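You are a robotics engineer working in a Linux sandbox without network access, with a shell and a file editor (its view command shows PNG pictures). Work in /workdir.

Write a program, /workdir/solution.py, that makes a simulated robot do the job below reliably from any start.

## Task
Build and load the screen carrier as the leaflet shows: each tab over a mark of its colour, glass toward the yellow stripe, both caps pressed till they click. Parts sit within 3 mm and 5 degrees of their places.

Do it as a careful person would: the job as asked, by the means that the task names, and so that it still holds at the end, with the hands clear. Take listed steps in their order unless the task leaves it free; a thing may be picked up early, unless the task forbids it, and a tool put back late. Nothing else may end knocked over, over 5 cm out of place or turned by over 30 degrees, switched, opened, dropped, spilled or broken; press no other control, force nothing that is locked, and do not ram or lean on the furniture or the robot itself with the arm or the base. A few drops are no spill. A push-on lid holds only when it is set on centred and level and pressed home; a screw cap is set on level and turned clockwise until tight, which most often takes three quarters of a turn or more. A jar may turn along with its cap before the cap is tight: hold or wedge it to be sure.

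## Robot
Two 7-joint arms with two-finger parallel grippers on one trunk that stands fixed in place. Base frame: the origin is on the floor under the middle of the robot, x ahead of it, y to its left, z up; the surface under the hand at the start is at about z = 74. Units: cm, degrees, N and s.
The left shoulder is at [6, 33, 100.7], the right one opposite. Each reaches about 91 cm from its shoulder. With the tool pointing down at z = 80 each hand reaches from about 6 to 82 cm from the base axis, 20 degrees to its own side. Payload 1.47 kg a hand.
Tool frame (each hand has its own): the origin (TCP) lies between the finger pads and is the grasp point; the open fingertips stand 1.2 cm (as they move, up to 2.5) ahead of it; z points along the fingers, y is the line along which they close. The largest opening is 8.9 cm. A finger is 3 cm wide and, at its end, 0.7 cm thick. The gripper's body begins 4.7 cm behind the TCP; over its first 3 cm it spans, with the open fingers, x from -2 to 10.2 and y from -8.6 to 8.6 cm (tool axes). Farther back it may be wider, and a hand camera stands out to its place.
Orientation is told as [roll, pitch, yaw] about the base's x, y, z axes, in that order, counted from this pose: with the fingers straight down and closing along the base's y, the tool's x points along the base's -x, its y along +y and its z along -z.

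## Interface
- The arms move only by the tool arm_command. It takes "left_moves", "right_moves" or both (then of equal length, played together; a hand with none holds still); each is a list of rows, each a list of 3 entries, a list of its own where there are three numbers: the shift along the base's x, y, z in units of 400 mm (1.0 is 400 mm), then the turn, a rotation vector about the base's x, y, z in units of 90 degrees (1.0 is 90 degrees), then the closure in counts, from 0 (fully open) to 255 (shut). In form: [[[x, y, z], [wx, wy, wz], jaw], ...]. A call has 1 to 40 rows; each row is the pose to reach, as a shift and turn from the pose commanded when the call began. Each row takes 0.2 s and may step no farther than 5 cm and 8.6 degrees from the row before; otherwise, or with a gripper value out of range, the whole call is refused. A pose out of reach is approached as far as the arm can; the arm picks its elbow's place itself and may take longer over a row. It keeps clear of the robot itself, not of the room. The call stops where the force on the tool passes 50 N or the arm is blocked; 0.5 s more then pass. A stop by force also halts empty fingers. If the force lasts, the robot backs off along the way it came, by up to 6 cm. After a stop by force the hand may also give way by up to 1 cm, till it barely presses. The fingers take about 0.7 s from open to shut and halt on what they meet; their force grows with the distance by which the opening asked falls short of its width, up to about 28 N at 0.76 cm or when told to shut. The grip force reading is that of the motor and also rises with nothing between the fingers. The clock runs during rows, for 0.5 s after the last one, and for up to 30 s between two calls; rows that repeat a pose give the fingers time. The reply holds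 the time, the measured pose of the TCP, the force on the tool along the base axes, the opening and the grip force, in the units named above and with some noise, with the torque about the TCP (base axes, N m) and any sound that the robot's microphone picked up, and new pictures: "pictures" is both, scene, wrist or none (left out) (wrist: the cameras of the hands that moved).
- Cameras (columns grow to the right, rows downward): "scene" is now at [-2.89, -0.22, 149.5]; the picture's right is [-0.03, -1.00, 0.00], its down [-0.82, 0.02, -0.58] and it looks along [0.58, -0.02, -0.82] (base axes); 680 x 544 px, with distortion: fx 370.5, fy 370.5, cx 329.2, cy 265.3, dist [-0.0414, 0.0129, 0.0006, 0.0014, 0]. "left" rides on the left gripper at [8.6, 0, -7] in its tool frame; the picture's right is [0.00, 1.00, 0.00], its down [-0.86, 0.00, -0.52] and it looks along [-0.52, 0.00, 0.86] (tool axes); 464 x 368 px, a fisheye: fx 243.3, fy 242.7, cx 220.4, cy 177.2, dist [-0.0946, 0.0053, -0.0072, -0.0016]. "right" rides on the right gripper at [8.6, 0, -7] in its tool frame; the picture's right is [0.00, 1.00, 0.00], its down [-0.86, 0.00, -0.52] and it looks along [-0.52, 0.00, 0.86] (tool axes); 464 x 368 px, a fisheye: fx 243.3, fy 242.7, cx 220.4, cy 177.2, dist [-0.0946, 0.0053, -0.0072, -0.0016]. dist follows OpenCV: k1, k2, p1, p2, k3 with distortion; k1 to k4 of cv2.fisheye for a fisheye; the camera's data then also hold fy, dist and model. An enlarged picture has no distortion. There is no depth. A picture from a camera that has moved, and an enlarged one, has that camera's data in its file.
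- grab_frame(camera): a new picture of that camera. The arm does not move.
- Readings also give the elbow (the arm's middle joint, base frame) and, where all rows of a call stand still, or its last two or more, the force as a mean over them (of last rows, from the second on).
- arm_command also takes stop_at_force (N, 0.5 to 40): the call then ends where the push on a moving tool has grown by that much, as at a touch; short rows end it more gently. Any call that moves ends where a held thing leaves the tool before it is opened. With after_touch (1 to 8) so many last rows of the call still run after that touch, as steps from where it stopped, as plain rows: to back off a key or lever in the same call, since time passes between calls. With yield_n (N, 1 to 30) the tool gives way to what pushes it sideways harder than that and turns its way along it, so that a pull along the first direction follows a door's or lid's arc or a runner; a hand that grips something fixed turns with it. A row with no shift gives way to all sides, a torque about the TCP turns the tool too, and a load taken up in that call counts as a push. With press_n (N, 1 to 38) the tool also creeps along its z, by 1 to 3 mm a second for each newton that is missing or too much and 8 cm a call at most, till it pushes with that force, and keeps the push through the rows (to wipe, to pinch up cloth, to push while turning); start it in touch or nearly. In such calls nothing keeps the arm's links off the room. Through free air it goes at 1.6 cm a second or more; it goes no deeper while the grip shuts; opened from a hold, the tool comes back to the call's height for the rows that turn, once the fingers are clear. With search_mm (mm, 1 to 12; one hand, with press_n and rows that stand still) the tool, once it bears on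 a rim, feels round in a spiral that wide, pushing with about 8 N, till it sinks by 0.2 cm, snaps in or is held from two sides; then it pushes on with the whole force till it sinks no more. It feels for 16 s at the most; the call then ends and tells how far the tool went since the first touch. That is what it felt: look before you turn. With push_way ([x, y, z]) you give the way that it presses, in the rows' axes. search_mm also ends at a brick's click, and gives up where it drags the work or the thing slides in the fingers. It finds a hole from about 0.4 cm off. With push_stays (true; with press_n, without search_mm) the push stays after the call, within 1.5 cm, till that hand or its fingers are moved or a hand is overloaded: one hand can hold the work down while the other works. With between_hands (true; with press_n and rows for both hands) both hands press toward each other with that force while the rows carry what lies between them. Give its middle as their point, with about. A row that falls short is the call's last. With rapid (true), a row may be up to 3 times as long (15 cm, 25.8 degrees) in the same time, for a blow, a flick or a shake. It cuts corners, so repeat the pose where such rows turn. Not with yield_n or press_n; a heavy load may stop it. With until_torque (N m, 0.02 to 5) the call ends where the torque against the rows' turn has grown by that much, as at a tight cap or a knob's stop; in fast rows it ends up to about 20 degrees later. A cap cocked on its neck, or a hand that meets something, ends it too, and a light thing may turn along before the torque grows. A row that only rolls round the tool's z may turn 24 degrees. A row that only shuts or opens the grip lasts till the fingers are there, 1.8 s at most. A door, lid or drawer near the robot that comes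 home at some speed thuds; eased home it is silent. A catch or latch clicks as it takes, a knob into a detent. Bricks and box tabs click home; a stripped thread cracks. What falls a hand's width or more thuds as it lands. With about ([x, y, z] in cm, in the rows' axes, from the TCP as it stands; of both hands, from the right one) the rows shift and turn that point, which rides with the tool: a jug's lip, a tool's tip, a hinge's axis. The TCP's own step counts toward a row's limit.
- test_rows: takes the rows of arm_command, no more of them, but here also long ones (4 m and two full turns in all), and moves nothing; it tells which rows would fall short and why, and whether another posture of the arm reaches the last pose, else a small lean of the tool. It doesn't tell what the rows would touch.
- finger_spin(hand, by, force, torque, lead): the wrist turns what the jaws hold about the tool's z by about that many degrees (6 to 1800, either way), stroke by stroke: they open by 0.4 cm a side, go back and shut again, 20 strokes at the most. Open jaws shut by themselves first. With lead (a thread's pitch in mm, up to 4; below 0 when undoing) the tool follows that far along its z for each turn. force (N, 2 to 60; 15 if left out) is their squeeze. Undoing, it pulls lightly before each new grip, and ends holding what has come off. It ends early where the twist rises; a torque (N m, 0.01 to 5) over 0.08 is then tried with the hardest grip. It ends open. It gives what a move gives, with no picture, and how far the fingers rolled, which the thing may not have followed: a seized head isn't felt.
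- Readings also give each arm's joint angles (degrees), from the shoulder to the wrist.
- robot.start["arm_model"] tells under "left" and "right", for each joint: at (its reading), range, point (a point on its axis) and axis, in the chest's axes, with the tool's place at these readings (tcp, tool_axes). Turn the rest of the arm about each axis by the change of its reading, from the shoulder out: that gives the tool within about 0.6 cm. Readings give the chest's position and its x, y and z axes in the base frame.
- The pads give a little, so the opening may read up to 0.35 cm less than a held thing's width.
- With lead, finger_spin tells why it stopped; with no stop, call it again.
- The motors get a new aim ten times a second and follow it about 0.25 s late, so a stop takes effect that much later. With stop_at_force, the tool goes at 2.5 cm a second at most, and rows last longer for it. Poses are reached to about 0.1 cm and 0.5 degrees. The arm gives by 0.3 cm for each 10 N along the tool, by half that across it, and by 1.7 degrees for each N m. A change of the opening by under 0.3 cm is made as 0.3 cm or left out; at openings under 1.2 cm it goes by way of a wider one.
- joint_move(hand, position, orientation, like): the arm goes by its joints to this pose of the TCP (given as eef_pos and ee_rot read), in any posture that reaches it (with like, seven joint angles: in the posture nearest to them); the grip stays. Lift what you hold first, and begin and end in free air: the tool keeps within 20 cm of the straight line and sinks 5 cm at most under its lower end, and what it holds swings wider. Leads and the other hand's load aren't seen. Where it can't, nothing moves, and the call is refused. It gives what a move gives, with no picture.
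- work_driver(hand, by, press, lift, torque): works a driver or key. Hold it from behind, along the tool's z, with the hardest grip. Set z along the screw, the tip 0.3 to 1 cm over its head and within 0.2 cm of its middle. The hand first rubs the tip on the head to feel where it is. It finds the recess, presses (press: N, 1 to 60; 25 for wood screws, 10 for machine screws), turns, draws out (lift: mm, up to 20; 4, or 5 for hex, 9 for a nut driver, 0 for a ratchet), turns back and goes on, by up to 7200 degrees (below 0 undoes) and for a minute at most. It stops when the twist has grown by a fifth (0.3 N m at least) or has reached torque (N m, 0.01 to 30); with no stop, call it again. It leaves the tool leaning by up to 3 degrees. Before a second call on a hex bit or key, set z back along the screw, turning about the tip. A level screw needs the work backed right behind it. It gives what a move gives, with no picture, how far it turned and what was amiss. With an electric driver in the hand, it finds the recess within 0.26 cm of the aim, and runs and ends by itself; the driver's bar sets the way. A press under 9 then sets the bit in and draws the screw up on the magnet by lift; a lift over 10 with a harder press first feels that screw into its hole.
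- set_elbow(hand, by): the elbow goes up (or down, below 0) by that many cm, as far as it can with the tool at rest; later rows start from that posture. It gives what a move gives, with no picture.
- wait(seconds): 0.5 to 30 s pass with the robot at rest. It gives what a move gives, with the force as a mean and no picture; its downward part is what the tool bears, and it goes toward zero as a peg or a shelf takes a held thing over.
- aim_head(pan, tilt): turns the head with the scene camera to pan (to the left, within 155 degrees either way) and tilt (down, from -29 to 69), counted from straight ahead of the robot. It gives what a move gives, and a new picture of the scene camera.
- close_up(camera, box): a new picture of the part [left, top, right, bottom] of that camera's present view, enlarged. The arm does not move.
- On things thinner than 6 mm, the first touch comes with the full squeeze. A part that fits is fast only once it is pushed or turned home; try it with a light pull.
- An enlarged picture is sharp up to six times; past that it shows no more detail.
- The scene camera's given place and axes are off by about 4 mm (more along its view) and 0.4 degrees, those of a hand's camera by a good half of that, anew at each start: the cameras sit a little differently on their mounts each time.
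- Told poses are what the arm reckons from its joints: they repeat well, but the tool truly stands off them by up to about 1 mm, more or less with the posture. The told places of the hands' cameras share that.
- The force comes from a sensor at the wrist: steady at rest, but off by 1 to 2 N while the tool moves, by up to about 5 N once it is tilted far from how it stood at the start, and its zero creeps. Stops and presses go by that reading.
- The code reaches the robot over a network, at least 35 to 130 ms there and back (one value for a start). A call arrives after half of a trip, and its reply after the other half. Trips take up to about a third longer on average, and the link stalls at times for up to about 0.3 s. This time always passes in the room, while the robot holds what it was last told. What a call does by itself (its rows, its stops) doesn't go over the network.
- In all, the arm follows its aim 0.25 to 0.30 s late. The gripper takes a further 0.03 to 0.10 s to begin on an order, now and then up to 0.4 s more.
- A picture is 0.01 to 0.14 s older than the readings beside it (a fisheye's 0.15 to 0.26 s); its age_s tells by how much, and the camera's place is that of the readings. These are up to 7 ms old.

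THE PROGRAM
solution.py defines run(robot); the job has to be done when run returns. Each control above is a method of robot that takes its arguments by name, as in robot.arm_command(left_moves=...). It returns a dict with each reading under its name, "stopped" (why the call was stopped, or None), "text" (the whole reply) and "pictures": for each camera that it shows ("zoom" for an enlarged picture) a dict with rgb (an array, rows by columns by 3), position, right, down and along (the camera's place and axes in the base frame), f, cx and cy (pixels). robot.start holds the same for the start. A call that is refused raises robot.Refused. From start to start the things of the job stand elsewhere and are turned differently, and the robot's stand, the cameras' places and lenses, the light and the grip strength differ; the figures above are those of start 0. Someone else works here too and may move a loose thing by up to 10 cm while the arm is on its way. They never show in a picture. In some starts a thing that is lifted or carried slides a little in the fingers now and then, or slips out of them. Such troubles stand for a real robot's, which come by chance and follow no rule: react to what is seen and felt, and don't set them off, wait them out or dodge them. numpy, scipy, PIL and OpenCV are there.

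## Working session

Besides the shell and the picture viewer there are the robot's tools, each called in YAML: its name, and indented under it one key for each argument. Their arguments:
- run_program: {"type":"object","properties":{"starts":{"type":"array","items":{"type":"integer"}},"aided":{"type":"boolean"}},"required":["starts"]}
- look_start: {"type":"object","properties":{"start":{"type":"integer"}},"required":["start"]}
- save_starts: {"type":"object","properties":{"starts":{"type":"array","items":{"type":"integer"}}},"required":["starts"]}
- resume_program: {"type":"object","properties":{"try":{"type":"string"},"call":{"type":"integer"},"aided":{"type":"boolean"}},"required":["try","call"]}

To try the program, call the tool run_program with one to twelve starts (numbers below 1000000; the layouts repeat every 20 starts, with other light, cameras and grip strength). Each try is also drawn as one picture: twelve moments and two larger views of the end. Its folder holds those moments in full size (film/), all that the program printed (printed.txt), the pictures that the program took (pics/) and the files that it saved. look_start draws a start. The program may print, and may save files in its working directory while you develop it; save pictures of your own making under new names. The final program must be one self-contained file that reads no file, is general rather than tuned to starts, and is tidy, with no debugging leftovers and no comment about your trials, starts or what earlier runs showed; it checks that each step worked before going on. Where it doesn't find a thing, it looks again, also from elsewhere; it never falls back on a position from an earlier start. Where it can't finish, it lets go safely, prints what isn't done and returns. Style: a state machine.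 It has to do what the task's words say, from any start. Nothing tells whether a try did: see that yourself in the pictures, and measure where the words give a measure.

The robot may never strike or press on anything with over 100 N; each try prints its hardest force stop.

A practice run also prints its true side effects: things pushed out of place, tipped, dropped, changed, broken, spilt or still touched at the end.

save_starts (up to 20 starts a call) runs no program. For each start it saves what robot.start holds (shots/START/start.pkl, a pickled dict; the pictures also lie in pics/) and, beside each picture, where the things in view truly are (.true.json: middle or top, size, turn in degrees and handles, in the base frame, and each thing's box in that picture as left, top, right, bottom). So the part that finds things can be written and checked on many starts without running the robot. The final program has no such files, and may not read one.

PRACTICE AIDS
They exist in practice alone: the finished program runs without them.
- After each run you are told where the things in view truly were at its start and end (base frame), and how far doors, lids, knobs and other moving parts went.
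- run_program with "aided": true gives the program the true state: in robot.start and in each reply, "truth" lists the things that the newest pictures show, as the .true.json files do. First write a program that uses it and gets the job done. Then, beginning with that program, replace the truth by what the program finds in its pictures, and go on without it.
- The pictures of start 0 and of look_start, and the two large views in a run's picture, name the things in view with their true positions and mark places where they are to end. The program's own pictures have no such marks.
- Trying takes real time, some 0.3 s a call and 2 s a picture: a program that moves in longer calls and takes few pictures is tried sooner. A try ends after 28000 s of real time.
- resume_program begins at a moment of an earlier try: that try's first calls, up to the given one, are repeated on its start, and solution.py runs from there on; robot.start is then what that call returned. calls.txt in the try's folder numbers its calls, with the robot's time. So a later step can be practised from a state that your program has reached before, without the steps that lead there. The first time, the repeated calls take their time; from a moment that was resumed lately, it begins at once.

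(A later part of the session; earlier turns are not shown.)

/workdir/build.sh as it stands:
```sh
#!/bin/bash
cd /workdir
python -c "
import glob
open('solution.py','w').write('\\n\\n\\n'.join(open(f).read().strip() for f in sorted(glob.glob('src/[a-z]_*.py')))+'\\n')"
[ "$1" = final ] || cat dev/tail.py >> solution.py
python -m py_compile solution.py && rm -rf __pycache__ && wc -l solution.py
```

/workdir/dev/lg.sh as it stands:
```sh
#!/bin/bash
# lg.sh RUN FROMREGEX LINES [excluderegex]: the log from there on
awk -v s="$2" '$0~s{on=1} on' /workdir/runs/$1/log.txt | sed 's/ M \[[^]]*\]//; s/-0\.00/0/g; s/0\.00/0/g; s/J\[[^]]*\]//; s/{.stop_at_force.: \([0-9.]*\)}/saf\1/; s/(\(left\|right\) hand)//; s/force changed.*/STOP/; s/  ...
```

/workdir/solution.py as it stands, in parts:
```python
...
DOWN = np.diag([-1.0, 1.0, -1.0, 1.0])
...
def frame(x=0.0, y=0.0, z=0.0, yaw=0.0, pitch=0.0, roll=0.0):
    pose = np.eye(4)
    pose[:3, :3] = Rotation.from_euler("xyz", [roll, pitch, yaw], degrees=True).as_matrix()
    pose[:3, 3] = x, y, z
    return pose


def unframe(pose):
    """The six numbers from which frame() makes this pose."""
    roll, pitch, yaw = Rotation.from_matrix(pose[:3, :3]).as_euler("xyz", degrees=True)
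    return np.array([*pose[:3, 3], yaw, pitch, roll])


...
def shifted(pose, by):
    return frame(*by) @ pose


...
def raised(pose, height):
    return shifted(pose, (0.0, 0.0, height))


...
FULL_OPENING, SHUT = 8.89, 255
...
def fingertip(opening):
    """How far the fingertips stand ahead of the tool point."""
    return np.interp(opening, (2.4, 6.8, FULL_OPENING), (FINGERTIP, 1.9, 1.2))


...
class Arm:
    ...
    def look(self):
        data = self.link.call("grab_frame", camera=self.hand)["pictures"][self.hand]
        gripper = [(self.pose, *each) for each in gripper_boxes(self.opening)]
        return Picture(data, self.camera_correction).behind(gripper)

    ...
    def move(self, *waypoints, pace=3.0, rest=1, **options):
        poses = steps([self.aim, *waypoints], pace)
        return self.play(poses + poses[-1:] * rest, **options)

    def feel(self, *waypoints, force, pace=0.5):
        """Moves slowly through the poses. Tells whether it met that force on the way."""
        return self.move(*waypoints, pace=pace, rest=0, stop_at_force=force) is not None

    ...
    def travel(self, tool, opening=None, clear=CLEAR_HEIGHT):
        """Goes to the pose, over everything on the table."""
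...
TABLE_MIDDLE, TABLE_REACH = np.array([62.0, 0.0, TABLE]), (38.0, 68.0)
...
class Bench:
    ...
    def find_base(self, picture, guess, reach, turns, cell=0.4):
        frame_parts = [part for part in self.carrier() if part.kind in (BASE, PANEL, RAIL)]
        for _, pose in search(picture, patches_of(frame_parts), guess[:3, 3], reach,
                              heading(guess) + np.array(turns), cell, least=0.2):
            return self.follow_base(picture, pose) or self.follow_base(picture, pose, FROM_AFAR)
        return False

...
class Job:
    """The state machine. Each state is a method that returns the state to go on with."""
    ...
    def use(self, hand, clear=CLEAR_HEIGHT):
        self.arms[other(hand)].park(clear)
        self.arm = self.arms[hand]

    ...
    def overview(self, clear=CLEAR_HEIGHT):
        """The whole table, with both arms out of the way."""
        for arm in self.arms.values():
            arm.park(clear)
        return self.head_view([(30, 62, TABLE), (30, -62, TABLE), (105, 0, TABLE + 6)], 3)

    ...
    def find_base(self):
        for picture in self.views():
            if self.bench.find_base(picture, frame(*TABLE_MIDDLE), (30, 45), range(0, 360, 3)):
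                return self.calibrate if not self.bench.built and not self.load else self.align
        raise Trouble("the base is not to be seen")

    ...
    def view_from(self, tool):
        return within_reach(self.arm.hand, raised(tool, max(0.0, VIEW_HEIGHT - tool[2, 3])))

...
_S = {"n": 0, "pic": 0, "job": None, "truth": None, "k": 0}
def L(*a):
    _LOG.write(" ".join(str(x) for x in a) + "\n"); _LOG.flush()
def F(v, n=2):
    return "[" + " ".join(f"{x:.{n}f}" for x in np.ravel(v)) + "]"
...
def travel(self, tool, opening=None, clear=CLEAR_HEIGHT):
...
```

```bash
cd /workdir && cat dev/tail.py; cat src/a_geometry.py; grep -l "base is lost\|not where it was seen\|does not come nearer" runs/0[3-6]*/log.txt | wc -l; grep -h "AGAIN" runs/0[3-6]*/log.txt | sort | uniq -c | sort -rn | head -40
```

```text
STATES_DEV = "find_base calibrate survey choose find_part find_screen grasp align insert secure release check finish slide_base slide_holder arrange recover drag_holder press_top inspect salvage hand_over stand_cap push_free gauge".split()

# ======================= development logging
import sys as _sys, time as _time, os as _os, pickle as _pickle
_LOG = open("log.txt", "w")
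_S = {"n": 0, "pic": 0, "job": None, "truth": None, "k": 0}
def L(*a):
    _LOG.write(" ".join(str(x) for x in a) + "\n"); _LOG.flush()
def F(v, n=2):
    return "[" + " ".join(f"{x:.{n}f}" for x in np.ravel(v)) + "]"
_call = Link.call
def call(self, control, **a):
    try: r = _call(self, control, **a)
    except self.robot.Refused as e:
        L("    REFUSED", control, str(e)[:300]); raise
    _S["n"] += 1
    if r.get("pictures"): _S["pic"] = _S["n"]
    hand = next((h for h in SHOULDERS if f"{h}_moves" in a), None)
    if hand:
        g = lambda k: r[f"{hand}_{k}"]
        extra = {k: v for k, v in a.items() if not k.endswith("_moves")}
        snd = [l for l in r["text"].split("\n") if any(w in l.lower() for w in ("sound", "click", "thud", "heard", "micro", "search", "felt", "touch", "sank"))]
        L(f"    #{_S['n']} t{r['time']:.0f} {hand[0]} n{len(a[hand+'_moves'])}", F(g("eef_pos")), F(g("ee_rot"), 1), "F", F(g("wrist_force"), 1), "M", F(g("moment")), "o", g("opening"), ("J" + F(g("joint angles"), 0)) if len(a[hand+'_moves']) > 9 or "out of reach" in r["text"] else "", "OOR" * ("out of reach" in r["text"]), extra or "", (r["stopped"] or "").replace("stopped in ","").replace("the force on the tool","force")[:70], snd or "")
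    elif control not in ("grab_frame", "close_up"):
        L(f"    #{_S['n']} {control}", a, r.get("stopped") or "", *([f"t{r['time']:.0f}", F(r[a['hand']+'_eef_pos']), "J" + F(r[a['hand']+'_joint angles'], 0)] if "hand" in a else []))
    if r.get("pictures") and r.get("truth"):
        _S["truth"] = r["truth"]; _S.setdefault("all", {})[_S["n"]] = r["truth"]
        j = _S["job"]
        if j is not None and j.load:
            k = j.seat.kind; p = j.arm.pose @ j.load.pose
            t = truth_near(k, p)
            if t: L("      held truth: rel", F(t[0]), "yaw", f"{t[1]:.1f}", "tilt", t[2], f"own {np.degrees(np.arccos(np.clip(p[2,2],-1,1))):.0f}")
    return r
Link.call = call
_NAMES = {"base": ("carrier base", 90, -0.8), "side panel": ("ribbed", 270, 3.3), "cross rail": ("notched", 0, 0.7), "keeper bar": ("keeper", 90, 0.5), "cap": ("cap", 0, 0.85), "screen holder": ("screen holder", 0, -1.1)}
for _c, _h in TAB_HEIGHTS.items(): _NAMES[f"{_c} screen"] = (_c, 180, (7.4 - _h) / 2)
def truth_near(kind, pose):
    name, dyaw, dz = _NAMES[kind.name]
    c = carry(pose, (0, 0, -dz))
    T = [t for t in _S["truth"] or [] if name in t["name"]]
    if not T: return None
    t = min(T, key=lambda t: np.linalg.norm(t["centre"] - c))
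    return pose[:3, :3].T @ (t["centre"] - c), (t["yaw"] + dyaw - heading(pose) + 90) % 180 - 90, t["tilt"]
_KINDS = [BASE, HOLDER, PANEL, RAIL, BAR, CAP, *SCREENS.values()]
_fit = fit
def fit(pictures, edges, guess, freedom, reach=0.4, **kw):
    picture = pictures[0]
    r = _fit(pictures, edges, guess, freedom, reach, **kw)
    if _S.get("quiet"): return r
    kind = next((k for k in _KINDS if k.edges is edges or k.__dict__.get('contour') is edges), None)
    t = kind and truth_near(kind, r.pose)
    _S["k"] += 1
    L(f"      fit{_S['k']} pic{_S['pic']} {kind.name if kind else 'group'} sup {r.support:.2f} of {r.visible} moved", F(unframe(inverse(guess) @ r.pose)), "at", F(unframe(r.pose)[:4]), f"truth {F(t[0])} {t[1]:.1f} tilt {t[2]}" if t else "")
    _pickle.dump(dict(pic=_S["pic"], cam=picture.pose, focal=picture.focal, centre=picture.centre, fisheye=picture.fisheye, blockers=list(picture.blockers), edges=edges, guess=guess, pose=r.pose, freedom=freedom, reach=reach, shape=picture.rgb.shape), _FITS); _FITS.flush()
    return r
_FITS = open("fits.pkl", "wb")
_see_load = see_load
def see_load(picture, kind, tool, held):
    _S["quiet"] = True; r = _see_load(picture, kind, tool, held); _S["quiet"] = False
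    t = truth_near(kind, tool @ r)
    L("      load moved", F(unframe(inverse(held) @ r)), f"truth {F(t[0])} {t[1]:.1f} tilt {t[2]}" if t else "")
    return r
_see_panel = Bench.see_panel
def see_panel(self, picture, seat):
    _S["quiet"] = True; r = _see_panel(self, picture, seat); _S["quiet"] = False
    t = truth_near(PANEL, r.pose)
    L(f"      panel sup {r.support:.2f} of {r.visible} off", F(unframe(inverse(self.base @ seat.pose) @ r.pose)[:2]), f"truth {F(t[0])} tilt {t[2]}" if t else "")
    return r
Bench.see_panel = see_panel
_search = search
def search(picture, patches, centre, *a, **kw):
    t0 = _time.process_time()
    r = _search(picture, patches, centre, *a, **kw)
    kind = next((k for k in _KINDS if k.patches is patches), None)
    L(f"      search pic{_S['pic']} {kind.name if kind else 'group'} {_time.process_time()-t0:.1f}s", *[f"{s:.2f}{F(unframe(p)[[0,1,3]],1)}" for s, p in r])
    return r
def _wrap_state(name):
    f = getattr(Job, name)
    def g(self):
        _S["job"] = self
        L(name, self.bench.todo[0].kind.name if self.bench.todo else "", f"step {len(self.bench.built)}")
        r = f(self)
        if name == "choose" and self.plan is not None: L("      plan", self.plan.hand, f"{self.plan.cost:.1f}", F(unframe(self.plan.grip @ DOWN), 1), F(unframe(self.plan.seat_grip @ DOWN), 1))
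        if name == "calibrate": L("      cameras", *[F(unframe(a.camera_correction)) for a in self.arms.values()], F(unframe(self.bench.base)))
        if name == 'arrange': L('      slide', F(self.slide), 'drag', F(self.drag))
        if name == "inspect" and self.load:
            t = truth_near(self.load.kind, self.arm.pose @ self.load.pose); L("      in hand", F(unframe(inverse(self.load.pose) @ DOWN), 1), "truth", t and F(t[0]), t and f"{t[1]:.1f}", "->", r.__name__)
        if name == "insert": L("      short", "ok" if r.__name__ == "release" else "STUCK")
        return r
    g.__name__ = name; setattr(Job, name, g)
import inspect as _inspect
for _n in STATES_DEV:
    if hasattr(Job, _n): _wrap_state(_n)
_again = Job.again
def again(self, state, reason, *a, **k):
    L("!! AGAIN", reason)
    return _again(self, state, reason, *a, **k)
Job.again = again



def _quiet(f):
    def g(*a, **k):
        q = _S.get("quiet"); _S["quiet"] = True
        try: return f(*a, **k)
        finally: _S["quiet"] = q
    return g
_facing = _quiet(facing)
def facing(picture, panel):
    r = _facing(picture, panel); L("      facing", F(unframe(inverse(panel) @ r))); return r
_locate = _quiet(locate)
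def locate(pictures, kind, expected, things, *a):
    r = _locate(pictures, kind, expected, things, *a)
    _S["case"] = _S.get("case", 0) + 1
    j = _S["job"]; b = j.bench; P = lambda parts: [(p.kind.name, p.pose) for p in parts]
    _pickle.dump(dict(pictures=[_plain(p) for p in pictures], head=None, base=b.base, holder=b.holder, rack=b.rack, leaflet=b.leaflet, built=P(b.built), todo=P(b.todo),
                      loose=P([p for p in b.loose if p is not j.part]), part=P([j.part])[0], seat=P([j.seat])[0], last_seen=expected[0], found=r and r.pose,
                      truth={k: v for k, v in _S.get("all", {}).items() if k > _S["n"] - 40}), open(f"case{_S['case']}.pkl", "wb"))
    t = r and truth_near(kind, r.pose)
    L(f"      locate case{_S['case']}", r and f"sup {r.support:.2f} of {r.visible} at {F(unframe(r.pose), 1)}", t and f"truth {F(t[0])} tilt {t[2]} own {np.degrees(np.arccos(np.clip(r.pose[2,2],-1,1))):.0f}")
    return r
_clues_in_hand = clues_in_hand
def clues_in_hand(picture, tool, span, things):
    j = _S["job"]; _S["hand"] = _S.get("hand", 0) + 1
    d = dict(picture=_plain(picture), kind=j.load.kind.name, held=j.load.pose, tool=tool, span=span, things=[(p.kind.name, p.pose) for p in things], found=[j.load.pose], truth=_S["truth"])
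    _pickle.dump(d, open(f"hand{_S['hand']}.pkl", "wb"))
    c = _clues_in_hand(picture, tool, span, things); c.dev = _S["hand"], d
    return c
_see_in_hand = _quiet(see_in_hand)
def see_in_hand(clues, load):
    r = _see_in_hand(clues, load); n, d = clues.dev; d["found"] = [s.pose for s in r]
    _pickle.dump(d, open(f"hand{n}.pkl", "wb"))
    L(f"      hand{n}", *[f"{s.support:.2f}/{s.visible}" for s in r], "moved", F(unframe(inverse(load.pose) @ r[0].pose), 1))
    return r
_see_wedged = _quiet(see_wedged)
def see_wedged(clues, load, random):
    r = _see_wedged(clues, load, random); L("      WEDGED", F(unframe(inverse(load.pose) @ r), 1)); return r
_plan_salvage, _plan_handover = plan_salvage, plan_handover
def plan_salvage(goal, pose, *a):
    h, g = _plan_salvage(goal, pose, *a)
    if pose is not _S["job"].part.pose: return h, g
    L("      grip", h, f"c{g.costs:.1f} span {g.spans} ov {overlap(g.sweep(pose, (0, 2, 5)), a[0]):.1f} tip", F((g.tools @ (0, 0, 2.5, 1))[:3], 1), "dir", F(g.tools[:3, 2], 1), "at", F((pose @ g.tools)[:3, 3]), F((pose @ g.tools)[:3, 2], 1))
    return h, g
def plan_handover(goal, hand, load, span, *a):
    g, X = _plan_handover(goal, hand, load, span, *a)
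    _pickle.dump((goal.kind.name, goal.pose, goal.obstacles, hand, load.pose, span, a), open(f"pass{_S['n']}.pkl", "wb"))
    L("      pass", f"c{g.costs:.1f} tip", F((g.tools @ (0, 0, 2.5, 1))[:3], 1), "dir", F(g.tools[:3, 2], 1), "A", F((X @ inverse(load.pose))[:3, 2], 1), "B", F((X @ g.tools)[:3, 3]), F((X @ g.tools)[:3, 2], 1))
    return g, X
_plan_push = plan_push
def plan_push(*a):
    s = _plan_push(*a)
    if s: L("      shove", s.hand, f"c{s.cost:.1f}", F(unframe(s.tool @ DOWN), 1), F(s.shift, 0))
    return s
_take = Job.take
def take(arm, tool, grip):
    r = _take(arm, tool, grip); j = _S["job"]
    if not r:
        L("      MISS")
        if j.load: j.head_view(tool[:3, 3] + np.array([(0, -14, -8), (0, 14, 18)]))
    return r
Job.take = staticmethod(take)
_ways_out = ways_out
def ways_out(*a):
    w = _ways_out(*a); L("      shove ways", *[F(x[0], 0) for x in w[:12:3]]); return w
def _plain(p): return dict(rgb=p.rgb.astype(np.uint8), focal=p.focal, centre=p.centre, fisheye=p.fisheye, pose=p.pose, blockers=list(p.blockers))
_give_up = Job.give_up
def give_up(self, trouble):
    L("GIVE UP", trouble)
    return _give_up(self, trouble)
Job.give_up = give_up

# ---- injected drops
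DROP_STEPS = lambda rng: []
STOP_AFTER = 99
SEED = 0
TUMBLE = []
_travel, _init, _choose = Arm.travel, Job.__init__, Job.choose
def init(self, robot):
    _init(self, robot)
    _S["rng"] = np.random.default_rng(int(abs(sum(robot.start["left_eef_pos"]) * 1000 + sum(robot.start["right_eef_pos"]) * 37)) + sum(int(p["rgb"][::9, ::9].sum()) for p in robot.start["pictures"].values()) + SEED)
    _S["drops"] = list(DROP_STEPS(_S["rng"])); L("drops", _S["drops"])
Job.__init__ = init
Job.choose = lambda self: None if len(self.bench.built) >= STOP_AFTER else _choose(self)
def travel(self, tool, opening=None, clear=CLEAR_HEIGHT):
    j = _S["job"]
    if self.load and len(j.bench.built) in _S["drops"] and distance(tool, self.pose) > 5:
        _S["drops"].remove(len(j.bench.built))
        poses = self.route(tool, clear)
        if TUMBLE: poses = steps([self.aim, raised(self.aim, 5), raised(self.aim, 8) @ frame(pitch=TUMBLE[0]), raised(self.aim, -1) @ frame(pitch=TUMBLE[0])], 3); TUMBLE.append(TUMBLE.pop(0)); poses += poses[-1:] * 3
        k = int(_S["rng"].integers(3, max(4, min(len(poses) - 2, 22))))
        if TUMBLE: k = len(poses) - 2
        rows = []
        for i, p in enumerate(poses[:k + 2]):
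            turn = Rotation.from_matrix(p[:3, :3] @ self.aim[:3, :3].T).as_rotvec(degrees=True)
            rows.append([((p[:3, 3] - self.aim[:3, 3]) / 40).tolist(), (turn / 90).tolist(), SHUT if i < k else int(255 * (1 - (self.opening + 1.0) / 8.89))])
        L("INJECT drop at row", k, "of", len(poses))
        self.link.call("arm_command", **{f"{self.hand}_moves": rows})
        self.jaw, self.aim = rows[-1][2], self.pose
        raise Dropped
    return _travel(self, tool, opening, clear)
Arm.travel = travel


# ---- saved states, for resuming
import io as _io, base64 as _b64
_NAMED = {k.name: k for k in _KINDS + [RACK, LEAFLET]}
class _P(_pickle.Pickler):
    def persistent_id(self, o): return ("kind", o.name) if isinstance(o, Kind) else ("part", o.kind.name, o.pose) if isinstance(o, Part) else None
class _U(_pickle.Unpickler):
    def persistent_load(self, p): return _NAMED[p[1]] if p[0] == "kind" else Part(_NAMED[p[1]], p[2])
_choose2 = Job.choose
def choose(self):
    f = f"state{len(self.bench.built)}.pkl"
    if not _os.path.exists(f):
        _P(open(f, "wb")).dump(dict(n=_S["n"], bench=vars(self.bench), scene=self.scene_correction, drag=self.drag, arms={h: (a.jaw, a.aim, a.camera_correction) for h, a in self.arms.items()}))
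        L("STATE", len(self.bench.built), "call", _S["n"])
    return _choose2(self)
Job.choose = choose
RESUME = None
_find_base = Job.find_base
def find_base(self):
    global RESUME
    if not RESUME: return _find_base(self)
    d = _U(_io.BytesIO(_b64.b64decode(RESUME))).load(); RESUME = None
    vars(self.bench).update(d["bench"]); self.scene_correction, self.drag = d["scene"], d["drag"]; _S["n"] = d["n"]; _S["job"] = self
    for h, a in self.arms.items(): a.jaw, a.aim, a.camera_correction = d["arms"][h]
    if not DROPPED: return self.choose
    name, pose, last, _S["n"] = DROPPED
    self.seat = self.bench.todo[0]; self.part = min((p for p in self.bench.loose if p.kind.name == name), key=lambda p: distance(p.pose, np.array(pose)))
    self.part.pose = np.array(last)
    for a in self.arms.values(): a.aim = a.pose; a.set_jaw(a.opening)
    self.arm = self.arms["right"]
    return self.recover
DROPPED = None
Job.find_base = find_base
"""Builds and loads the screen carrier: panels, rails, screens, keeper bar, caps.

Lengths are in cm and angles in degrees. A pose is a 4 x 4 matrix in the robot's base frame.
A part's own frame has x along the part, y across it and its origin in the middle of its top.
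The carrier's frame lies on the table under the base's middle, with x away from the stripe.
"""
import copy
import itertools
import re
from collections import Counter
from contextlib import suppress
from dataclasses import dataclass, field, replace
from functools import cache, cached_property

import cv2
import numpy as np
from scipy import ndimage
from scipy.optimize import linear_sum_assignment
from scipy.spatial.transform import Rotation

TABLE = 74.0
DOWN = np.diag([-1.0, 1.0, -1.0, 1.0])


class Trouble(Exception):
    """A step did not work, and the job cannot go on from here."""


class Dropped(Exception):
    """The part has left the fingers."""


# ---------------------------------------------------------------- poses

def frame(x=0.0, y=0.0, z=0.0, yaw=0.0, pitch=0.0, roll=0.0):
    pose = np.eye(4)
    pose[:3, :3] = Rotation.from_euler("xyz", [roll, pitch, yaw], degrees=True).as_matrix()
    pose[:3, 3] = x, y, z
    return pose


def unframe(pose):
    """The six numbers from which frame() makes this pose."""
    roll, pitch, yaw = Rotation.from_matrix(pose[:3, :3]).as_euler("xyz", degrees=True)
    return np.array([*pose[:3, 3], yaw, pitch, roll])


def stacked(turns, places):
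    """Many poses at once."""
    poses = np.tile(np.eye(4), (len(turns), 1, 1))
    poses[:, :3, :3], poses[:, :3, 3] = turns, places
    return poses


def inverse(pose):
    return np.linalg.inv(pose)


def carry(pose, points):
    """The points, moved by the pose; by each pose, if there are several."""
    return turned(pose, points) + (pose[:3, 3] if pose.ndim == 2 else pose[..., None, :3, 3])


def turned(pose, vectors):
    return np.asarray(vectors, float) @ np.swapaxes(pose[..., :3, :3], -1, -2).copy()


def shifted(pose, by):
    return frame(*by) @ pose


def distance(one, other):
    """Between two poses, seen from above."""
    return np.linalg.norm((one - other)[:2, 3])


def raised(pose, height):
    return shifted(pose, (0.0, 0.0, height))


def levelled(pose, height):
    return frame(*pose[:2, 3], height, heading(pose))


def heading(pose):
    return np.degrees(np.arctan2(pose[1, 0], pose[0, 0]))


def halfway(one, other):
    turn = Rotation.from_matrix([one[:3, :3], other[:3, :3]]).mean().as_matrix()
    return stacked([turn], (one + other)[:3, 3] / 2)[0]


def glide(start, end, pace, rounds=0):
    """Even steps of a tool from one pose to the other, with so many more full turns on the way.

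    It turns about the vertical where it points down at both ends, else about its own axis.
    """
    axis = np.array([0.0, 0.0, -1.0]) if max(start[2, 2], end[2, 2]) < -0.7 else start[:3, 2]
    turn, shift = Rotation.from_matrix(end[:3, :3] @ start[:3, :3].T), (end - start)[:3, 3]
    swing = unit(np.cross(axis, turn.apply(axis))) * np.arccos(np.clip(axis @ turn.apply(axis), -1, 1))
    twist = (Rotation.from_rotvec(-swing) * turn).as_rotvec() + 2 * np.pi * rounds * axis
    count = int(np.ceil(max(0.5, norm(shift) / pace, np.degrees(np.hypot(norm(swing), norm(twist))) / 8.0)))
    shares = np.arange(1, count + 1)[:, None] / count
    turns = (Rotation.from_rotvec(shares * swing) * Rotation.from_rotvec(shares * twist)).as_matrix()
    return list(stacked(turns @ start[:3, :3], start[:3, 3] + shares * shift))


def dot(one, other):
    return np.einsum("...i,...i", one, other)


def norm(vector):
    return np.sqrt(dot(vector, vector))


def unit(vector):
    vector = np.asarray(vector, float)
    return vector / np.maximum(norm(vector), 1e-9)[..., None]


def wrap(angle):
    return (angle + 180.0) % 360.0 - 180.0


def direction(angle):
    return np.array([np.cos(np.radians(angle)), np.sin(np.radians(angle)), 0.0])


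def bearing(vector):
    return np.degrees(np.arctan2(vector[1], vector[0]))


28
    119 !! AGAIN the green screen does not go in
     61 !! AGAIN the purple screen cannot be taken up again
     60 !! AGAIN the purple screen does not go in
     59 !! AGAIN the red screen does not go in
     28 !! AGAIN the green screen cannot be taken up again
     26 !! AGAIN the cap does not go in
     24 !! AGAIN the cap cannot be taken up again
     23 !! AGAIN the red screen cannot be taken up again
     21 !! AGAIN the cross rail cannot be taken up again
     20 !! AGAIN the side panel cannot be taken up again
     15 !! AGAIN the hands cannot pass the side panel on
     14 !! AGAIN the keeper bar does not go in
     12 !! AGAIN the side panel is not where it was seen
     12 !! AGAIN the fingers miss the cap
     11 !! AGAIN the hands cannot pass the cross rail on
      9 !! AGAIN the keeper bar cannot be taken up again
      9 !! AGAIN the cap is not where it was seen
      8 !! AGAIN the cap cannot be put on
      7 !! AGAIN the hands cannot pass the purple screen on
      6 !! AGAIN the fingers miss the red screen
      5 !! AGAIN the base is lost from sight
      4 !! AGAIN the side panel slides in the fingers
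      4 !! AGAIN the red screen is not where it was seen
      4 !! AGAIN the hands cannot pass the red screen on
      4 !! AGAIN the hands cannot pass the keeper bar on
      4 !! AGAIN the cross rail slides in the fingers
      4 !! AGAIN the cross rail is not where it was seen
      3 !! AGAIN the keeper bar is not where it was seen
      3 !! AGAIN the hands cannot pass the green screen on
      3 !! AGAIN the green screen is not where it was seen
      3 !! AGAIN the fingers miss the purple screen
      3 !! AGAIN the fingers miss the keeper bar
      3 !! AGAIN the cross rail does not go in
      2 !! AGAIN the side panel does not go in
      2 !! AGAIN the base does not come nearer
      1 !! AGAIN the keeper bar slides in the fingers
      1 !! AGAIN the cap does not click
      1 !! AGAIN a cap is not to be seen
```

```bash
cd /workdir && cp -r src backup/src_ctx14a && grep -l "base is lost\|not where it was seen\|does not come nearer" runs/0[3-6]*/log.txt | while read f; do echo "$f: $(grep -h 'base is lost\|not where it was seen\|does not come nearer' $f | sort | uniq -c | tr '\n' ';')"; done
cat > dev/x_press.py <<'EOF'

def run(robot):
    job = Job(robot); _S["job"] = job
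    for a in job.arms.values(): a.aim = a.pose
    b = job.bench
    b.find_base(job.overview(), frame(*TABLE_MIDDLE), (30, 45), range(0, 360, 3))
    job.use("left"); arm = job.arm
    for press, opening in ((0.3, 6.8), (0.6, 6.8), (0.6, 0.0)):
        base = b.base
        tool = base @ frame(-6.0, 0.0, 1.6, 180, 15.0) @ DOWN @ frame(1.5, 0, -fingertip(opening))
        arm.travel(raised(tool, 2.0), opening=opening)
        arm.feel(raised(tool, -1.0), force=4.0, pace=0.3)
        arm.move(raised(arm.aim, -press), pace=0.2)
        for k in range(3):
            arm.move(shifted(arm.aim, (-1.0, 0, 0)), pace=0.3)
        arm.move(raised(arm.aim, 3.0))
        arm.travel(job.view_from(frame(*base[:3, 3], 180) @ DOWN), opening=FULL_OPENING)
        b.find_base(arm.look(), base, 12.0, range(-20, 21, 2))
        L("BASE", F(unframe(base)), F(unframe(b.base)))
EOF
./build.sh >/dev/null; cat dev/x_press.py >> solution.py
```

```text
runs/040_start73/log.txt:       1 !! AGAIN the side panel is not where it was seen;
runs/041_start88/log.txt:       1 !! AGAIN the side panel is not where it was seen;
runs/043_start105/log.txt:       1 !! AGAIN the cap is not where it was seen;
runs/043_start77/log.txt:       2 !! AGAIN the cross rail is not where it was seen;
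runs/044_start108/log.txt:       1 !! AGAIN the side panel is not where it was seen;
runs/044_start111/log.txt:       1 !! AGAIN the cap is not where it was seen;      1 !! AGAIN the green screen is not where it was seen;
runs/049_start111/log.txt:       1 !! AGAIN the cap is not where it was seen;      1 !! AGAIN the green screen is not where it was seen;
runs/050_start1005/log.txt:       1 !! AGAIN the keeper bar is not where it was seen;
runs/050_start1008/log.txt:       1 !! AGAIN the side panel is not where it was seen;
runs/050_start1009/log.txt:       4 !! AGAIN the side panel is not where it was seen;
runs/052_start1010/log.txt:       1 !! AGAIN the base does not come nearer;      1 !! AGAIN the red screen is not where it was seen;
runs/052_start1011/log.txt:       1 !! AGAIN the cap is not where it was seen;
runs/052_start1013/log.txt:       1 !! AGAIN the side panel is not where it was seen;
runs/052_start1016/log.txt:       1 !! AGAIN the cap is not where it was seen;
runs/052_start1019/log.txt:       1 !! AGAIN the side panel is not where it was seen;
runs/053_start1024/log.txt:       1 !! AGAIN the cap is not where it was seen;
runs/053_start1027/log.txt:       1 !! AGAIN the keeper bar is not where it was seen;
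runs/053_start1028/log.txt:       1 !! AGAIN the side panel is not where it was seen;
runs/053_start1029/log.txt:       1 !! AGAIN the cap is not where it was seen;
runs/055_start1036/log.txt:       2 !! AGAIN the cross rail is not where it was seen;
runs/055_start1038/log.txt:       1 !! AGAIN the keeper bar is not where it was seen;
runs/055_start1040/log.txt:       1 !! AGAIN the green screen is not where it was seen;
runs/055_start1041/log.txt:       1 !! AGAIN the side panel is not where it was seen;
runs/061_start1048/log.txt:       5 !! AGAIN the base is lost from sight;      1 GIVE UP the base is lost from sight;
runs/061_start1050/log.txt:       1 !! AGAIN the base does not come nearer;
runs/061_start1051/log.txt:       1 !! AGAIN the cap is not where it was seen;
runs/061_start1052/log.txt:       3 !! AGAIN the red screen is not where it was seen;
runs/061_start1054/log.txt:       1 !! AGAIN the cap is not where it was seen;
```

resume_program:
  try: "061_start1048"
  call: 50

```text
start 1048: the program ran to its end; ended at 155 s after 32 calls; force stops 0; side effects: none; picture: runs/062_start1048/film.png
truly, at the start (base frame, cm): carrier base middle [67.1, 1.0, 74.8], turned -99.0 degrees; ribbed side panel middle [65.3, 30.8, 77.8], turned -105.0 degrees; notched cross rail middle [63.5, 23.8, 77.3], turned -15.0 degrees; ribbed side panel middle [64.4, 27.1, 77.8], turned -105.0 degrees; notched cross rail middle [62.5, 20.1, 77.3], turned -15.0 degrees; keeper bar middle [67.8, 45.4, 74.5], turned 67.0 degrees; green-tabbed screen middle [69.6, -23.1, 78.9], turned -84.0 degrees; green-tabbed screen middle [60.9, -23.9, 78.9], turned -84.0 degrees; green-tabbed screen middle [75.3, -22.5, 78.9], turned 96.0 degrees; purple-tabbed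 screen middle [58.0, -24.2, 79.0], turned -84.0 degrees; purple-tabbed screen middle [66.7, -23.4, 79.0], turned 96.0 degrees; red-tabbed screen middle [63.8, -23.7, 79.1], turned -84.0 degrees; red-tabbed screen middle [72.5, -22.8, 79.1], turned -84.0 degrees; locking cap middle [61.4, -41.5, 74.8], turned 20.0 degrees; locking cap middle [50.4, -22.5, 74.8], turned -123.0 degrees; slotted panel holder middle [64.0, 25.6, 74.7], turned -105.0 degrees
truly, at the end (base frame, cm): carrier base middle [74.2, 1.8, 74.8], turned -99.0 degrees; ribbed side panel middle [65.3, 30.8, 77.8], turned -105.0 degrees; notched cross rail middle [63.5, 23.8, 77.3], turned -15.0 degrees; ribbed side panel middle [64.4, 27.1, 77.8], turned -105.0 degrees; notched cross rail middle [62.5, 20.1, 77.3], turned -15.0 degrees; keeper bar middle [67.8, 45.4, 74.5], turned 67.0 degrees; green-tabbed screen middle [69.6, -23.1, 78.9], turned -84.0 degrees; green-tabbed screen middle [60.9, -23.9, 78.9], turned -84.0 degrees; green-tabbed screen middle [75.3, -22.5, 78.9], turned 96.0 degrees; purple-tabbed screen middle [58.0, -24.2, 79.0], turned -84.0 degrees; purple-tabbed screen middle [66.7, -23.4, 79.0], turned 96.0 degrees; red-tabbed screen middle [63.8, -23.7, 79.1], turned -84.0 degrees; red-tabbed screen middle [72.5, -22.8, 79.1], turned -84.0 degrees; locking cap middle [61.4, -41.5, 74.8], turned 20.0 degrees; locking cap middle [50.4, -22.5, 74.8], turned -123.0 degrees; slotted panel holder middle [64.0, 25.6, 74.7], turned -105.0 degrees
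```

```bash
cd /workdir && dev/lg.sh 062_start1048 '' 60; dev/lg.sh 052_start1010 'arrange' 30;  dev/lg.sh 061_start1050 'arrange' 30
```

```text
drops []
 fit1 pic4 group sup 1.00 of 240 moved [0.11 -0.02 0 0 0 0] at [74.11 1.56 74.00 -9.00] 
 #6 l n29 [69.07 2.37 79.79] [-0.2 14.9 171.0] F [0.0 -0.2 0.1] o 6.81 
 #7 l n10 [69.13 2.32 77.81] [-0.1 14.9 171.0] F [-0.3 0.3 1.0] o 6.81 saf4.0 row 10 : STOP
 #8 l n3 [69.15 2.30 77.78] [-0.1 14.9 171.0] F [-2.0 0.9 4.1] o 6.85 
 #9 l n5 [68.29 2.37 77.78] [0.0 15.2 171.1] F [2.0 0.3 3.5] o 6.81 
 #10 l n5 [67.23 2.34 77.79] [0.0 15.1 171.1] F [2.2 -0.4 3.4] o 6.81 
 #11 l n5 [66.25 2.34 77.80] [0.0 15.2 171.1] F [2.2 0.0 3.5] o 6.81 
 #12 l n2 [66.11 2.36 80.45] [-0.2 14.9 171.0] F [0.4 0.1 -0.1] o 6.81 
 fit2 pic14 group sup 0.49 of 275 moved [0.09 -0.31 0 -1.19 0 0] at [74.15 1.64 74.00 -10.20] 
 fit3 pic14 group sup 0.94 of 275 moved [-0.01 -0.17 -0.57 -0.06 0.08 0.10] at [74.08 1.80 73.43 -9.06] 
BASE [74.11 1.56 74.00 -9.00 0 0] [74.08 1.80 74.00 -9.06 0 0]
 #15 l n10 [69.07 2.59 79.78] [0.1 15.1 170.9] F [-0.2 -0.1 0.0] o 6.81 
 #16 l n10 [69.09 2.54 77.80] [0.0 15.1 170.9] F [0.0 -0.5 0.6] o 6.81 saf4.0 row 9 : STOP
 #17 l n4 [69.10 2.56 77.77] [0.1 15.2 170.9] F [-3.8 0.6 7.8] o 6.88 
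 #18 l n5 [68.37 2.59 77.79] [0.0 15.7 170.9] F [3.1 -0.1 5.5] o 6.85 
 #19 l n5 [67.41 2.63 77.79] [0.0 15.7 170.9] F [3.5 -0.3 5.5] o 6.85 
 #20 l n5 [66.42 2.68 77.80] [0.0 15.7 170.9] F [3.2 -0.3 5.1] o 6.85 
 #21 l n2 [66.11 2.58 80.20] [0.1 15.1 170.9] F [0.2 0.1 -0.2] o 6.81 
 fit4 pic23 group sup 0.45 of 275 moved [0.10 -0.16 0 -1.23 0 0] at [74.15 1.63 74.00 -10.29] 
 fit5 pic23 group sup 0.95 of 276 moved [0 0 -0.60 -0.02 0.07 0.10] at [74.08 1.80 73.40 -9.08] 
BASE [74.08 1.80 74.00 -9.06 0 0] [74.08 1.80 74.00 -9.08 0 0]
 #24 l n9 [68.93 2.64 80.37] [0.1 15.2 171.0] F [-0.1 -0.1 -0.1] o 0.0 
 #25 l n10 [68.98 2.58 78.28] [0.1 15.1 171.0] F [-0.4 0.1 0.9] o 0.0 saf4.0 row 10 : STOP
 #26 l n4 [68.98 2.58 78.27] [0.2 15.2 171.0] F [-3.8 1.0 8.1] o 0.0 
 #27 l n5 [68.34 2.67 78.29] [0.2 15.8 171.1] F [3.7 0.2 5.4] o 0.0 
 #28 l n5 [67.36 2.70 78.29] [0.2 15.8 171.2] F [3.7 0.9 5.7] o 0.0 
 #29 l n5 [66.33 2.70 78.31] [0.2 15.8 171.2] F [3.7 0.5 5.6] o 0.0 
 #30 l n2 [65.91 2.69 80.73] [0.2 15.2 171.0] F [-0.1 0.0 -0.1] o 0.0 
 fit6 pic32 group sup 0.48 of 275 moved [0.07 -0.13 0 -1.11 0 0] at [74.13 1.66 74.00 -10.18] 
 fit7 pic32 group sup 0.95 of 276 moved [-0.02 0.02 -0.57 0.01 0.09 0.11] at [74.06 1.82 73.43 -9.07] 
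BASE [74.08 1.80 74.00 -9.08 0 0] [74.06 1.82 74.00 -9.07 0 0]
arrange side panel step 0
 #36 r n26 [36.04 -57.04 101.95] [-0.2 0.1 140.1] F [-0.2 0.2 -0.1] o 8.87 
 fit14 pic40 base sup 0.89 of 272 moved [0.65 0.05 -0.68 0.13 0.12 -0.03] at [69.33 2.44 73.32 7.08] 
 slide [-9.93 -1.21 0] drag [-4.16 -0.58 0]
slide_base side panel step 0
 #41 l n31 [81.56 4.20 79.94] [0.1 35.2 -172.8] F [-0.2 0.1 -0.7] o 6.8 
 #42 l n6 [81.61 4.17 76.97] [0.1 35.2 -172.8] F [-0.4 -0.3 -0.6] o 6.8 saf5.0 
 #43 l n40 [76.49 3.68 77.38] [0.5 19.1 -172.9] F [0.0 0.0 -0.4] o 6.8 saf20.0 row 31 : STOP
 #44 l n3 [77.34 3.75 81.15] [1.1 19.0 -172.7] F [0.0 -0.2 -0.1] o 6.8 
 #45 l n13 [58.73 1.50 89.96] [0.4 -0.2 -172.8] F [0.1 -0.2 0.1] o 8.87 
 #46 l n3 [58.83 1.37 89.15] [-0.1 0.0 -172.9] F [0.0 -0.2 0.0] o 8.87 
 fit15 pic47 group sup 0.98 of 268 moved [0.06 0.08 0 0.09 0 0] at [64.02 2.29 74.00 7.05] 
!! AGAIN the base does not come nearer
arrange side panel step 0
 #48 l n25 [36.00 57.01 101.98] [0.1 -0.1 -140.1] F [-0.1 -0.2 -0.2] o 8.87 
 fit16 pic52 base sup 0.90 of 272 moved [0.02 -0.06 0 0.02 0.02 0.02] at [64.05 2.24 74.00 7.07] 
 slide [-4.96 -0.61 0] drag [-4.16 -0.58 0]
slide_base side panel step 0
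 #53 l n30 [77.26 3.92 79.62] [-0.1 19.9 -172.9] F [-0.1 -0.1 -0.2] o 6.8 
 #54 l n6 [77.24 3.92 76.61] [-0.1 19.9 -172.9] F [-0.4 0.0 -0.2] o 6.8 saf5.0 
 #55 l n33 [72.79 3.44 76.29] [-0.1 4.9 -172.7] F [-0.1 0.0 -0.2] o 6.8 saf20.0 
 #56 l n3 [73.39 3.56 79.27] [-0.1 4.9 -172.7] F [-0.3 0.0 0.2] o 6.8 
 #57 l n12 [59.11 1.71 89.17] [0.1 0.2 -172.7] F [-0.2 0.0 0.0] o 8.87 
 fit17 pic58 group sup 0.93 of 293 moved [0.15 -0.13 0 0.04 0 0] at [59.22 1.96 74.00 7.09] 
STATE 0 call 58
choose side panel step 0
 #59 l n25 [36.01 57.00 101.99] [0.2 0.1 -140.0] F [-0.2 -0.3 0.0] o 8.87 
 plan right 0.0 [0.0 0.0 -1.0 0.0 0.0 0.0] [0.0 0.0 -1.0 0.0 0.0 0.0]
find_screen side panel step 0
 #60 r n19 [55.70 -21.84 89.20] [0.0 0.3 98.3] F [-0.3 0.0 -0.3] o 1.44 
arrange side panel step 0
 #34 r n26 [35.96 -57.02 102.00] [0.1 0.1 140.3] F [-0.2 -0.4 -0.1] o 8.89 
 fit14 pic38 base sup 0.90 of 272 moved [-0.35 0 0.36 -0.47 -0.13 -0.24] at [68.68 2.98 74.36 7.51] 
 slide [-9.93 -1.22 0] drag [-4.16 -0.58 0]
slide_base side panel step 0
 #40 l n31 [81.65 4.30 79.96] [-0.1 34.8 -173.0] F [-0.1 -0.4 0.4] o 6.8 
 #41 l n6 [81.70 4.25 77.01] [0.0 34.8 -173.0] F [0.0 -0.4 0.4] o 6.8 saf5.0 
 #42 l n40 [76.83 3.88 77.32] [0.2 19.6 -172.7] F [0.3 -0.7 0.2] o 6.8 saf20.0 row 31 : STOP
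 #43 l n3 [77.62 4.02 80.86] [0.7 19.9 -172.5] F [-0.1 -0.3 0.1] o 6.8 
 #44 l n13 [58.78 1.64 89.79] [0.0 0.2 -172.4] F [0.4 -0.1 -0.1] o 8.89 
 #45 l n3 [58.79 1.53 89.16] [0.0 0.3 -172.9] F [0.1 0.0 0.2] o 8.89 
 fit15 pic46 group sup 1.00 of 268 moved [0.14 -0.04 0 0 0 0] at [64.15 2.29 74.00 6.98] 
!! AGAIN the base does not come nearer
arrange side panel step 0
 #47 l n25 [36.00 57.03 101.98] [0.3 0.2 -140.3] F [0.6 -0.2 -0.2] o 8.89 
 fit16 pic51 base sup 0.89 of 272 moved [-0.03 0.12 0 0.04 0.02 -0.03] at [64.10 2.41 74.00 7.02] 
 slide [-5.96 -0.73 0] drag [-4.16 -0.58 0]
slide_base side panel step 0
 #52 l n30 [77.29 3.93 79.60] [0.3 20.1 -173.0] F [0.0 -0.5 0.0] o 6.8 
 #53 l n6 [77.35 3.96 76.66] [0.3 20.1 -173.0] F [0.1 -0.4 0.0] o 6.8 saf5.0 
 #54 l n40 [71.20 3.19 76.48] [0.4 5.2 -172.9] F [2.0 0.8 2.5] o 6.8 saf20.0 
 #55 l n2 [71.90 3.28 76.31] [0.3 5.0 -173.0] F [0.2 -0.3 0.0] o 6.8 saf20.0 
 #56 l n3 [72.65 3.26 79.26] [0.2 5.0 -173.1] F [1.1 0.2 -0.1] o 6.8 
 #57 l n12 [58.12 1.60 89.16] [0.1 0.2 -173.1] F [0.3 -0.1 0.0] o 8.89 
 fit17 pic58 group sup 0.93 of 296 moved [-0.15 -0.03 0 0.01 0 0] at [58.45 1.91 74.00 7.00] 
STATE 0 call 58
choose side panel step 0
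 #59 l n25 [36.00 57.03 101.93] [0.3 0.1 -140.0] F [0.4 -0.2 0.1] o 8.89 
 plan right 0.0 [0.0 0.0 -1.0 0.0 0.0 0.0] [0.0 0.0 -1.0 0.0 0.0 0.0]
find_screen side panel step 0
```

```bash
cd /workdir && cat dev/ed.py && grep -n "far_edge\|HOOK\|plan_hook\|self.slide\|room_to_slide" src/*.py && grep -h "slide \[" runs/05[0235]*/log.txt runs/061*/log.txt | sort | uniq -c | sort -rn | head -3; for f in runs/050*/log.txt runs/052*/log.txt; do echo $f $(grep -h "cameras" $f | head -1 | sed 's/.*\[//') $(grep -h "slide \[" $f | head -1); done; cat dev/tally.sh
```

```text
def sub(f,a,b,n=1):
    f=f if '/' in f else next(__import__('glob').iglob(f'/workdir/src/{f}*'))
    s=open(f).read(); assert s.count(a)>=1,(f,a); open(f,'w').write(s.replace(a,b) if n==0 else s.replace(a,b,n))
def between(f,a,b,new):
    f=f if '/' in f else next(__import__('glob').iglob(f'/workdir/src/{f}*'))
    s=open(f).read(); i=s.index(a); j=s.index(b,i) if b else len(s); open(f,'w').write(s[:i]+new+s[j:])
src/e_plan.py:5:HOOK_OPENING = 6.8
src/e_plan.py:112:        way = -direction(heading(far_edge(base)) + lean)
src/e_plan.py:113:        for length in range(room_to_slide(picture, base, way), 2, -2):
src/e_plan.py:120:def plan_hook(base, slide, obstacles):
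src/e_plan.py:125:    edge, way = far_edge(base), unit(slide)
src/e_plan.py:133:    awkward = crowding(hooks, HOOK_OPENING, obstacles) + 0.03 * tilts
src/e_plan.py:157:def far_edge(base):
src/e_plan.py:163:def room_to_slide(picture, base, way):
src/g_job.py:22:        self.slide = self.drag = np.zeros(3)
src/g_job.py:137:        self.slide = plan_slide(picture, bench.base, parts, bench.todo)
src/g_job.py:138:        return self.slide_base if self.slide.any() else self.choose
src/g_job.py:143:        hand, hooks = plan_hook(bench.base, self.slide, bench.obstacles()[1:])
src/g_job.py:145:        arm, goal = self.arm, shifted(bench.base, self.slide)
src/g_job.py:146:        arm.travel(within_reach(hand, raised(hooks[0], 3.0)), opening=HOOK_OPENING)
src/g_job.py:148:            slack = -1.3 * unit(self.slide)
     20       slide [0.00 0.00 0.00] drag [0.00 -0.00 0.00]
     13       slide [0.00 0.00 0.00] drag [0.00 0.00 0.00]
      3       slide [0.00 0.00 0.00] drag [0.00 -0.00 -0.00]
runs/050_start1000/log.txt 49.63 -4.95 74.00 6.92 0.00 0.00] slide [0.00 0.00 0.00] drag [0.00 -0.00 -0.00]
runs/050_start1001/log.txt 58.83 -8.35 74.00 2.18 0.00 0.00] slide [0.00 0.00 0.00] drag [0.00 0.00 0.00]
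runs/050_start1002/log.txt 58.20 4.15 74.00 -179.06 0.00 0.00] slide [0.00 0.00 0.00] drag [0.00 -0.00 0.00]
runs/050_start1003/log.txt 58.44 -10.10 74.00 -0.10 0.00 0.00] slide [0.00 0.00 0.00] drag [0.00 -0.00 0.00]
runs/050_start1004/log.txt 56.47 -5.15 74.00 14.98 0.00 0.00] slide [0.00 0.00 0.00] drag [0.00 0.00 0.00]
runs/050_start1005/log.txt 58.49 -1.25 74.00 -12.49 0.00 0.00] slide [0.00 0.00 0.00] drag [0.00 -0.00 0.00]
runs/050_start1006/log.txt 55.23 -6.93 74.00 -167.81 0.00 0.00] slide [0.00 0.00 0.00] drag [0.00 0.00 0.00]
runs/050_start1007/log.txt 60.47 9.38 74.00 88.13 0.00 0.00] slide [0.00 0.00 0.00] drag [-4.20 0.15 -0.00]
runs/050_start1008/log.txt 67.19 0.99 74.00 -8.61 0.00 0.00] slide [-8.90 1.35 -0.00] drag [-0.00 -0.00 -0.00]
runs/050_start1009/log.txt 59.12 5.11 74.00 -0.68 0.00 0.00] slide [0.00 0.00 0.00] drag [0.00 -0.00 0.00]
runs/052_start1010/log.txt 68.69 2.61 74.00 6.96 0.00 0.00] slide [-9.93 -1.21 -0.00] drag [-4.16 -0.58 -0.00]
runs/052_start1011/log.txt 65.98 -4.36 74.00 15.55 0.00 0.00] slide [-5.98 0.47 -0.00] drag [-4.20 0.15 -0.00]
runs/052_start1012/log.txt 65.14 11.67 74.00 -98.85 0.00 0.00] slide [-6.87 -1.35 -0.00] drag [-4.14 0.73 -0.00]
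runs/052_start1013/log.txt 49.41 -4.72 74.00 -90.85 0.00 0.00] slide [0.00 0.00 0.00] drag [0.00 -0.00 0.00]
runs/052_start1014/log.txt 65.75 -2.22 74.00 5.29 0.00 0.00] slide [-7.97 -0.74 -0.00] drag [0.00 0.00 0.00]
runs/052_start1015/log.txt 58.76 4.92 74.00 -1.55 0.00 0.00] slide [0.00 0.00 0.00] drag [0.00 -0.00 0.00]
runs/052_start1016/log.txt 70.35 -6.61 74.00 -176.62 0.00 0.00] slide [-11.92 1.38 -0.00] drag [0.00 0.00 0.00]
runs/052_start1017/log.txt 48.99 1.87 74.00 -99.40 0.00 0.00] slide [0.00 0.00 0.00] drag [0.00 -0.00 0.00]
runs/052_start1018/log.txt 53.78 10.13 74.00 178.59 0.00 0.00] slide [0.00 0.00 0.00] drag [0.00 0.00 0.00]
runs/052_start1019/log.txt 53.79 -0.74 74.00 89.49 0.00 0.00] slide [0.00 0.00 0.00] drag [0.00 0.00 0.00]
#!/bin/bash
# tally.sh RUNPREFIX: one line a start
for d in /workdir/runs/$1*; do echo -n "$(basename $d | sed s/start//): "; awk '
/^STATE/{printf "|%s", $2} /INJECT/{printf " I"} /left the tool/{printf " DROP"} /^recover/{printf " r"} /^salvage/{printf " s"} /^inspect/{printf " i"} /^hand_over/{printf " H"} /^push_free/{printf " P"} /^gauge/{printf " g"} /^(right_cap|stand_cap)/{printf " U"}
/^survey/{printf " sv"} /^find_base/{if (NR>5) printf " fb"} /STUCK/{printf " x"} /      grip /{printf "%s", $3} /fingers miss/{printf " miss"} /not where/{printf " nw"} /slides in/{printf " sl"} /not click/{printf " nc"} /^GIVE/{printf " %s", $0} /^finish/{printf " DONE"}' $d/log.txt | sed 's/\(|[0-9]*\)\(|[0-9]*\)*\(|[0-9]*\)/\3/g'; echo; done
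```

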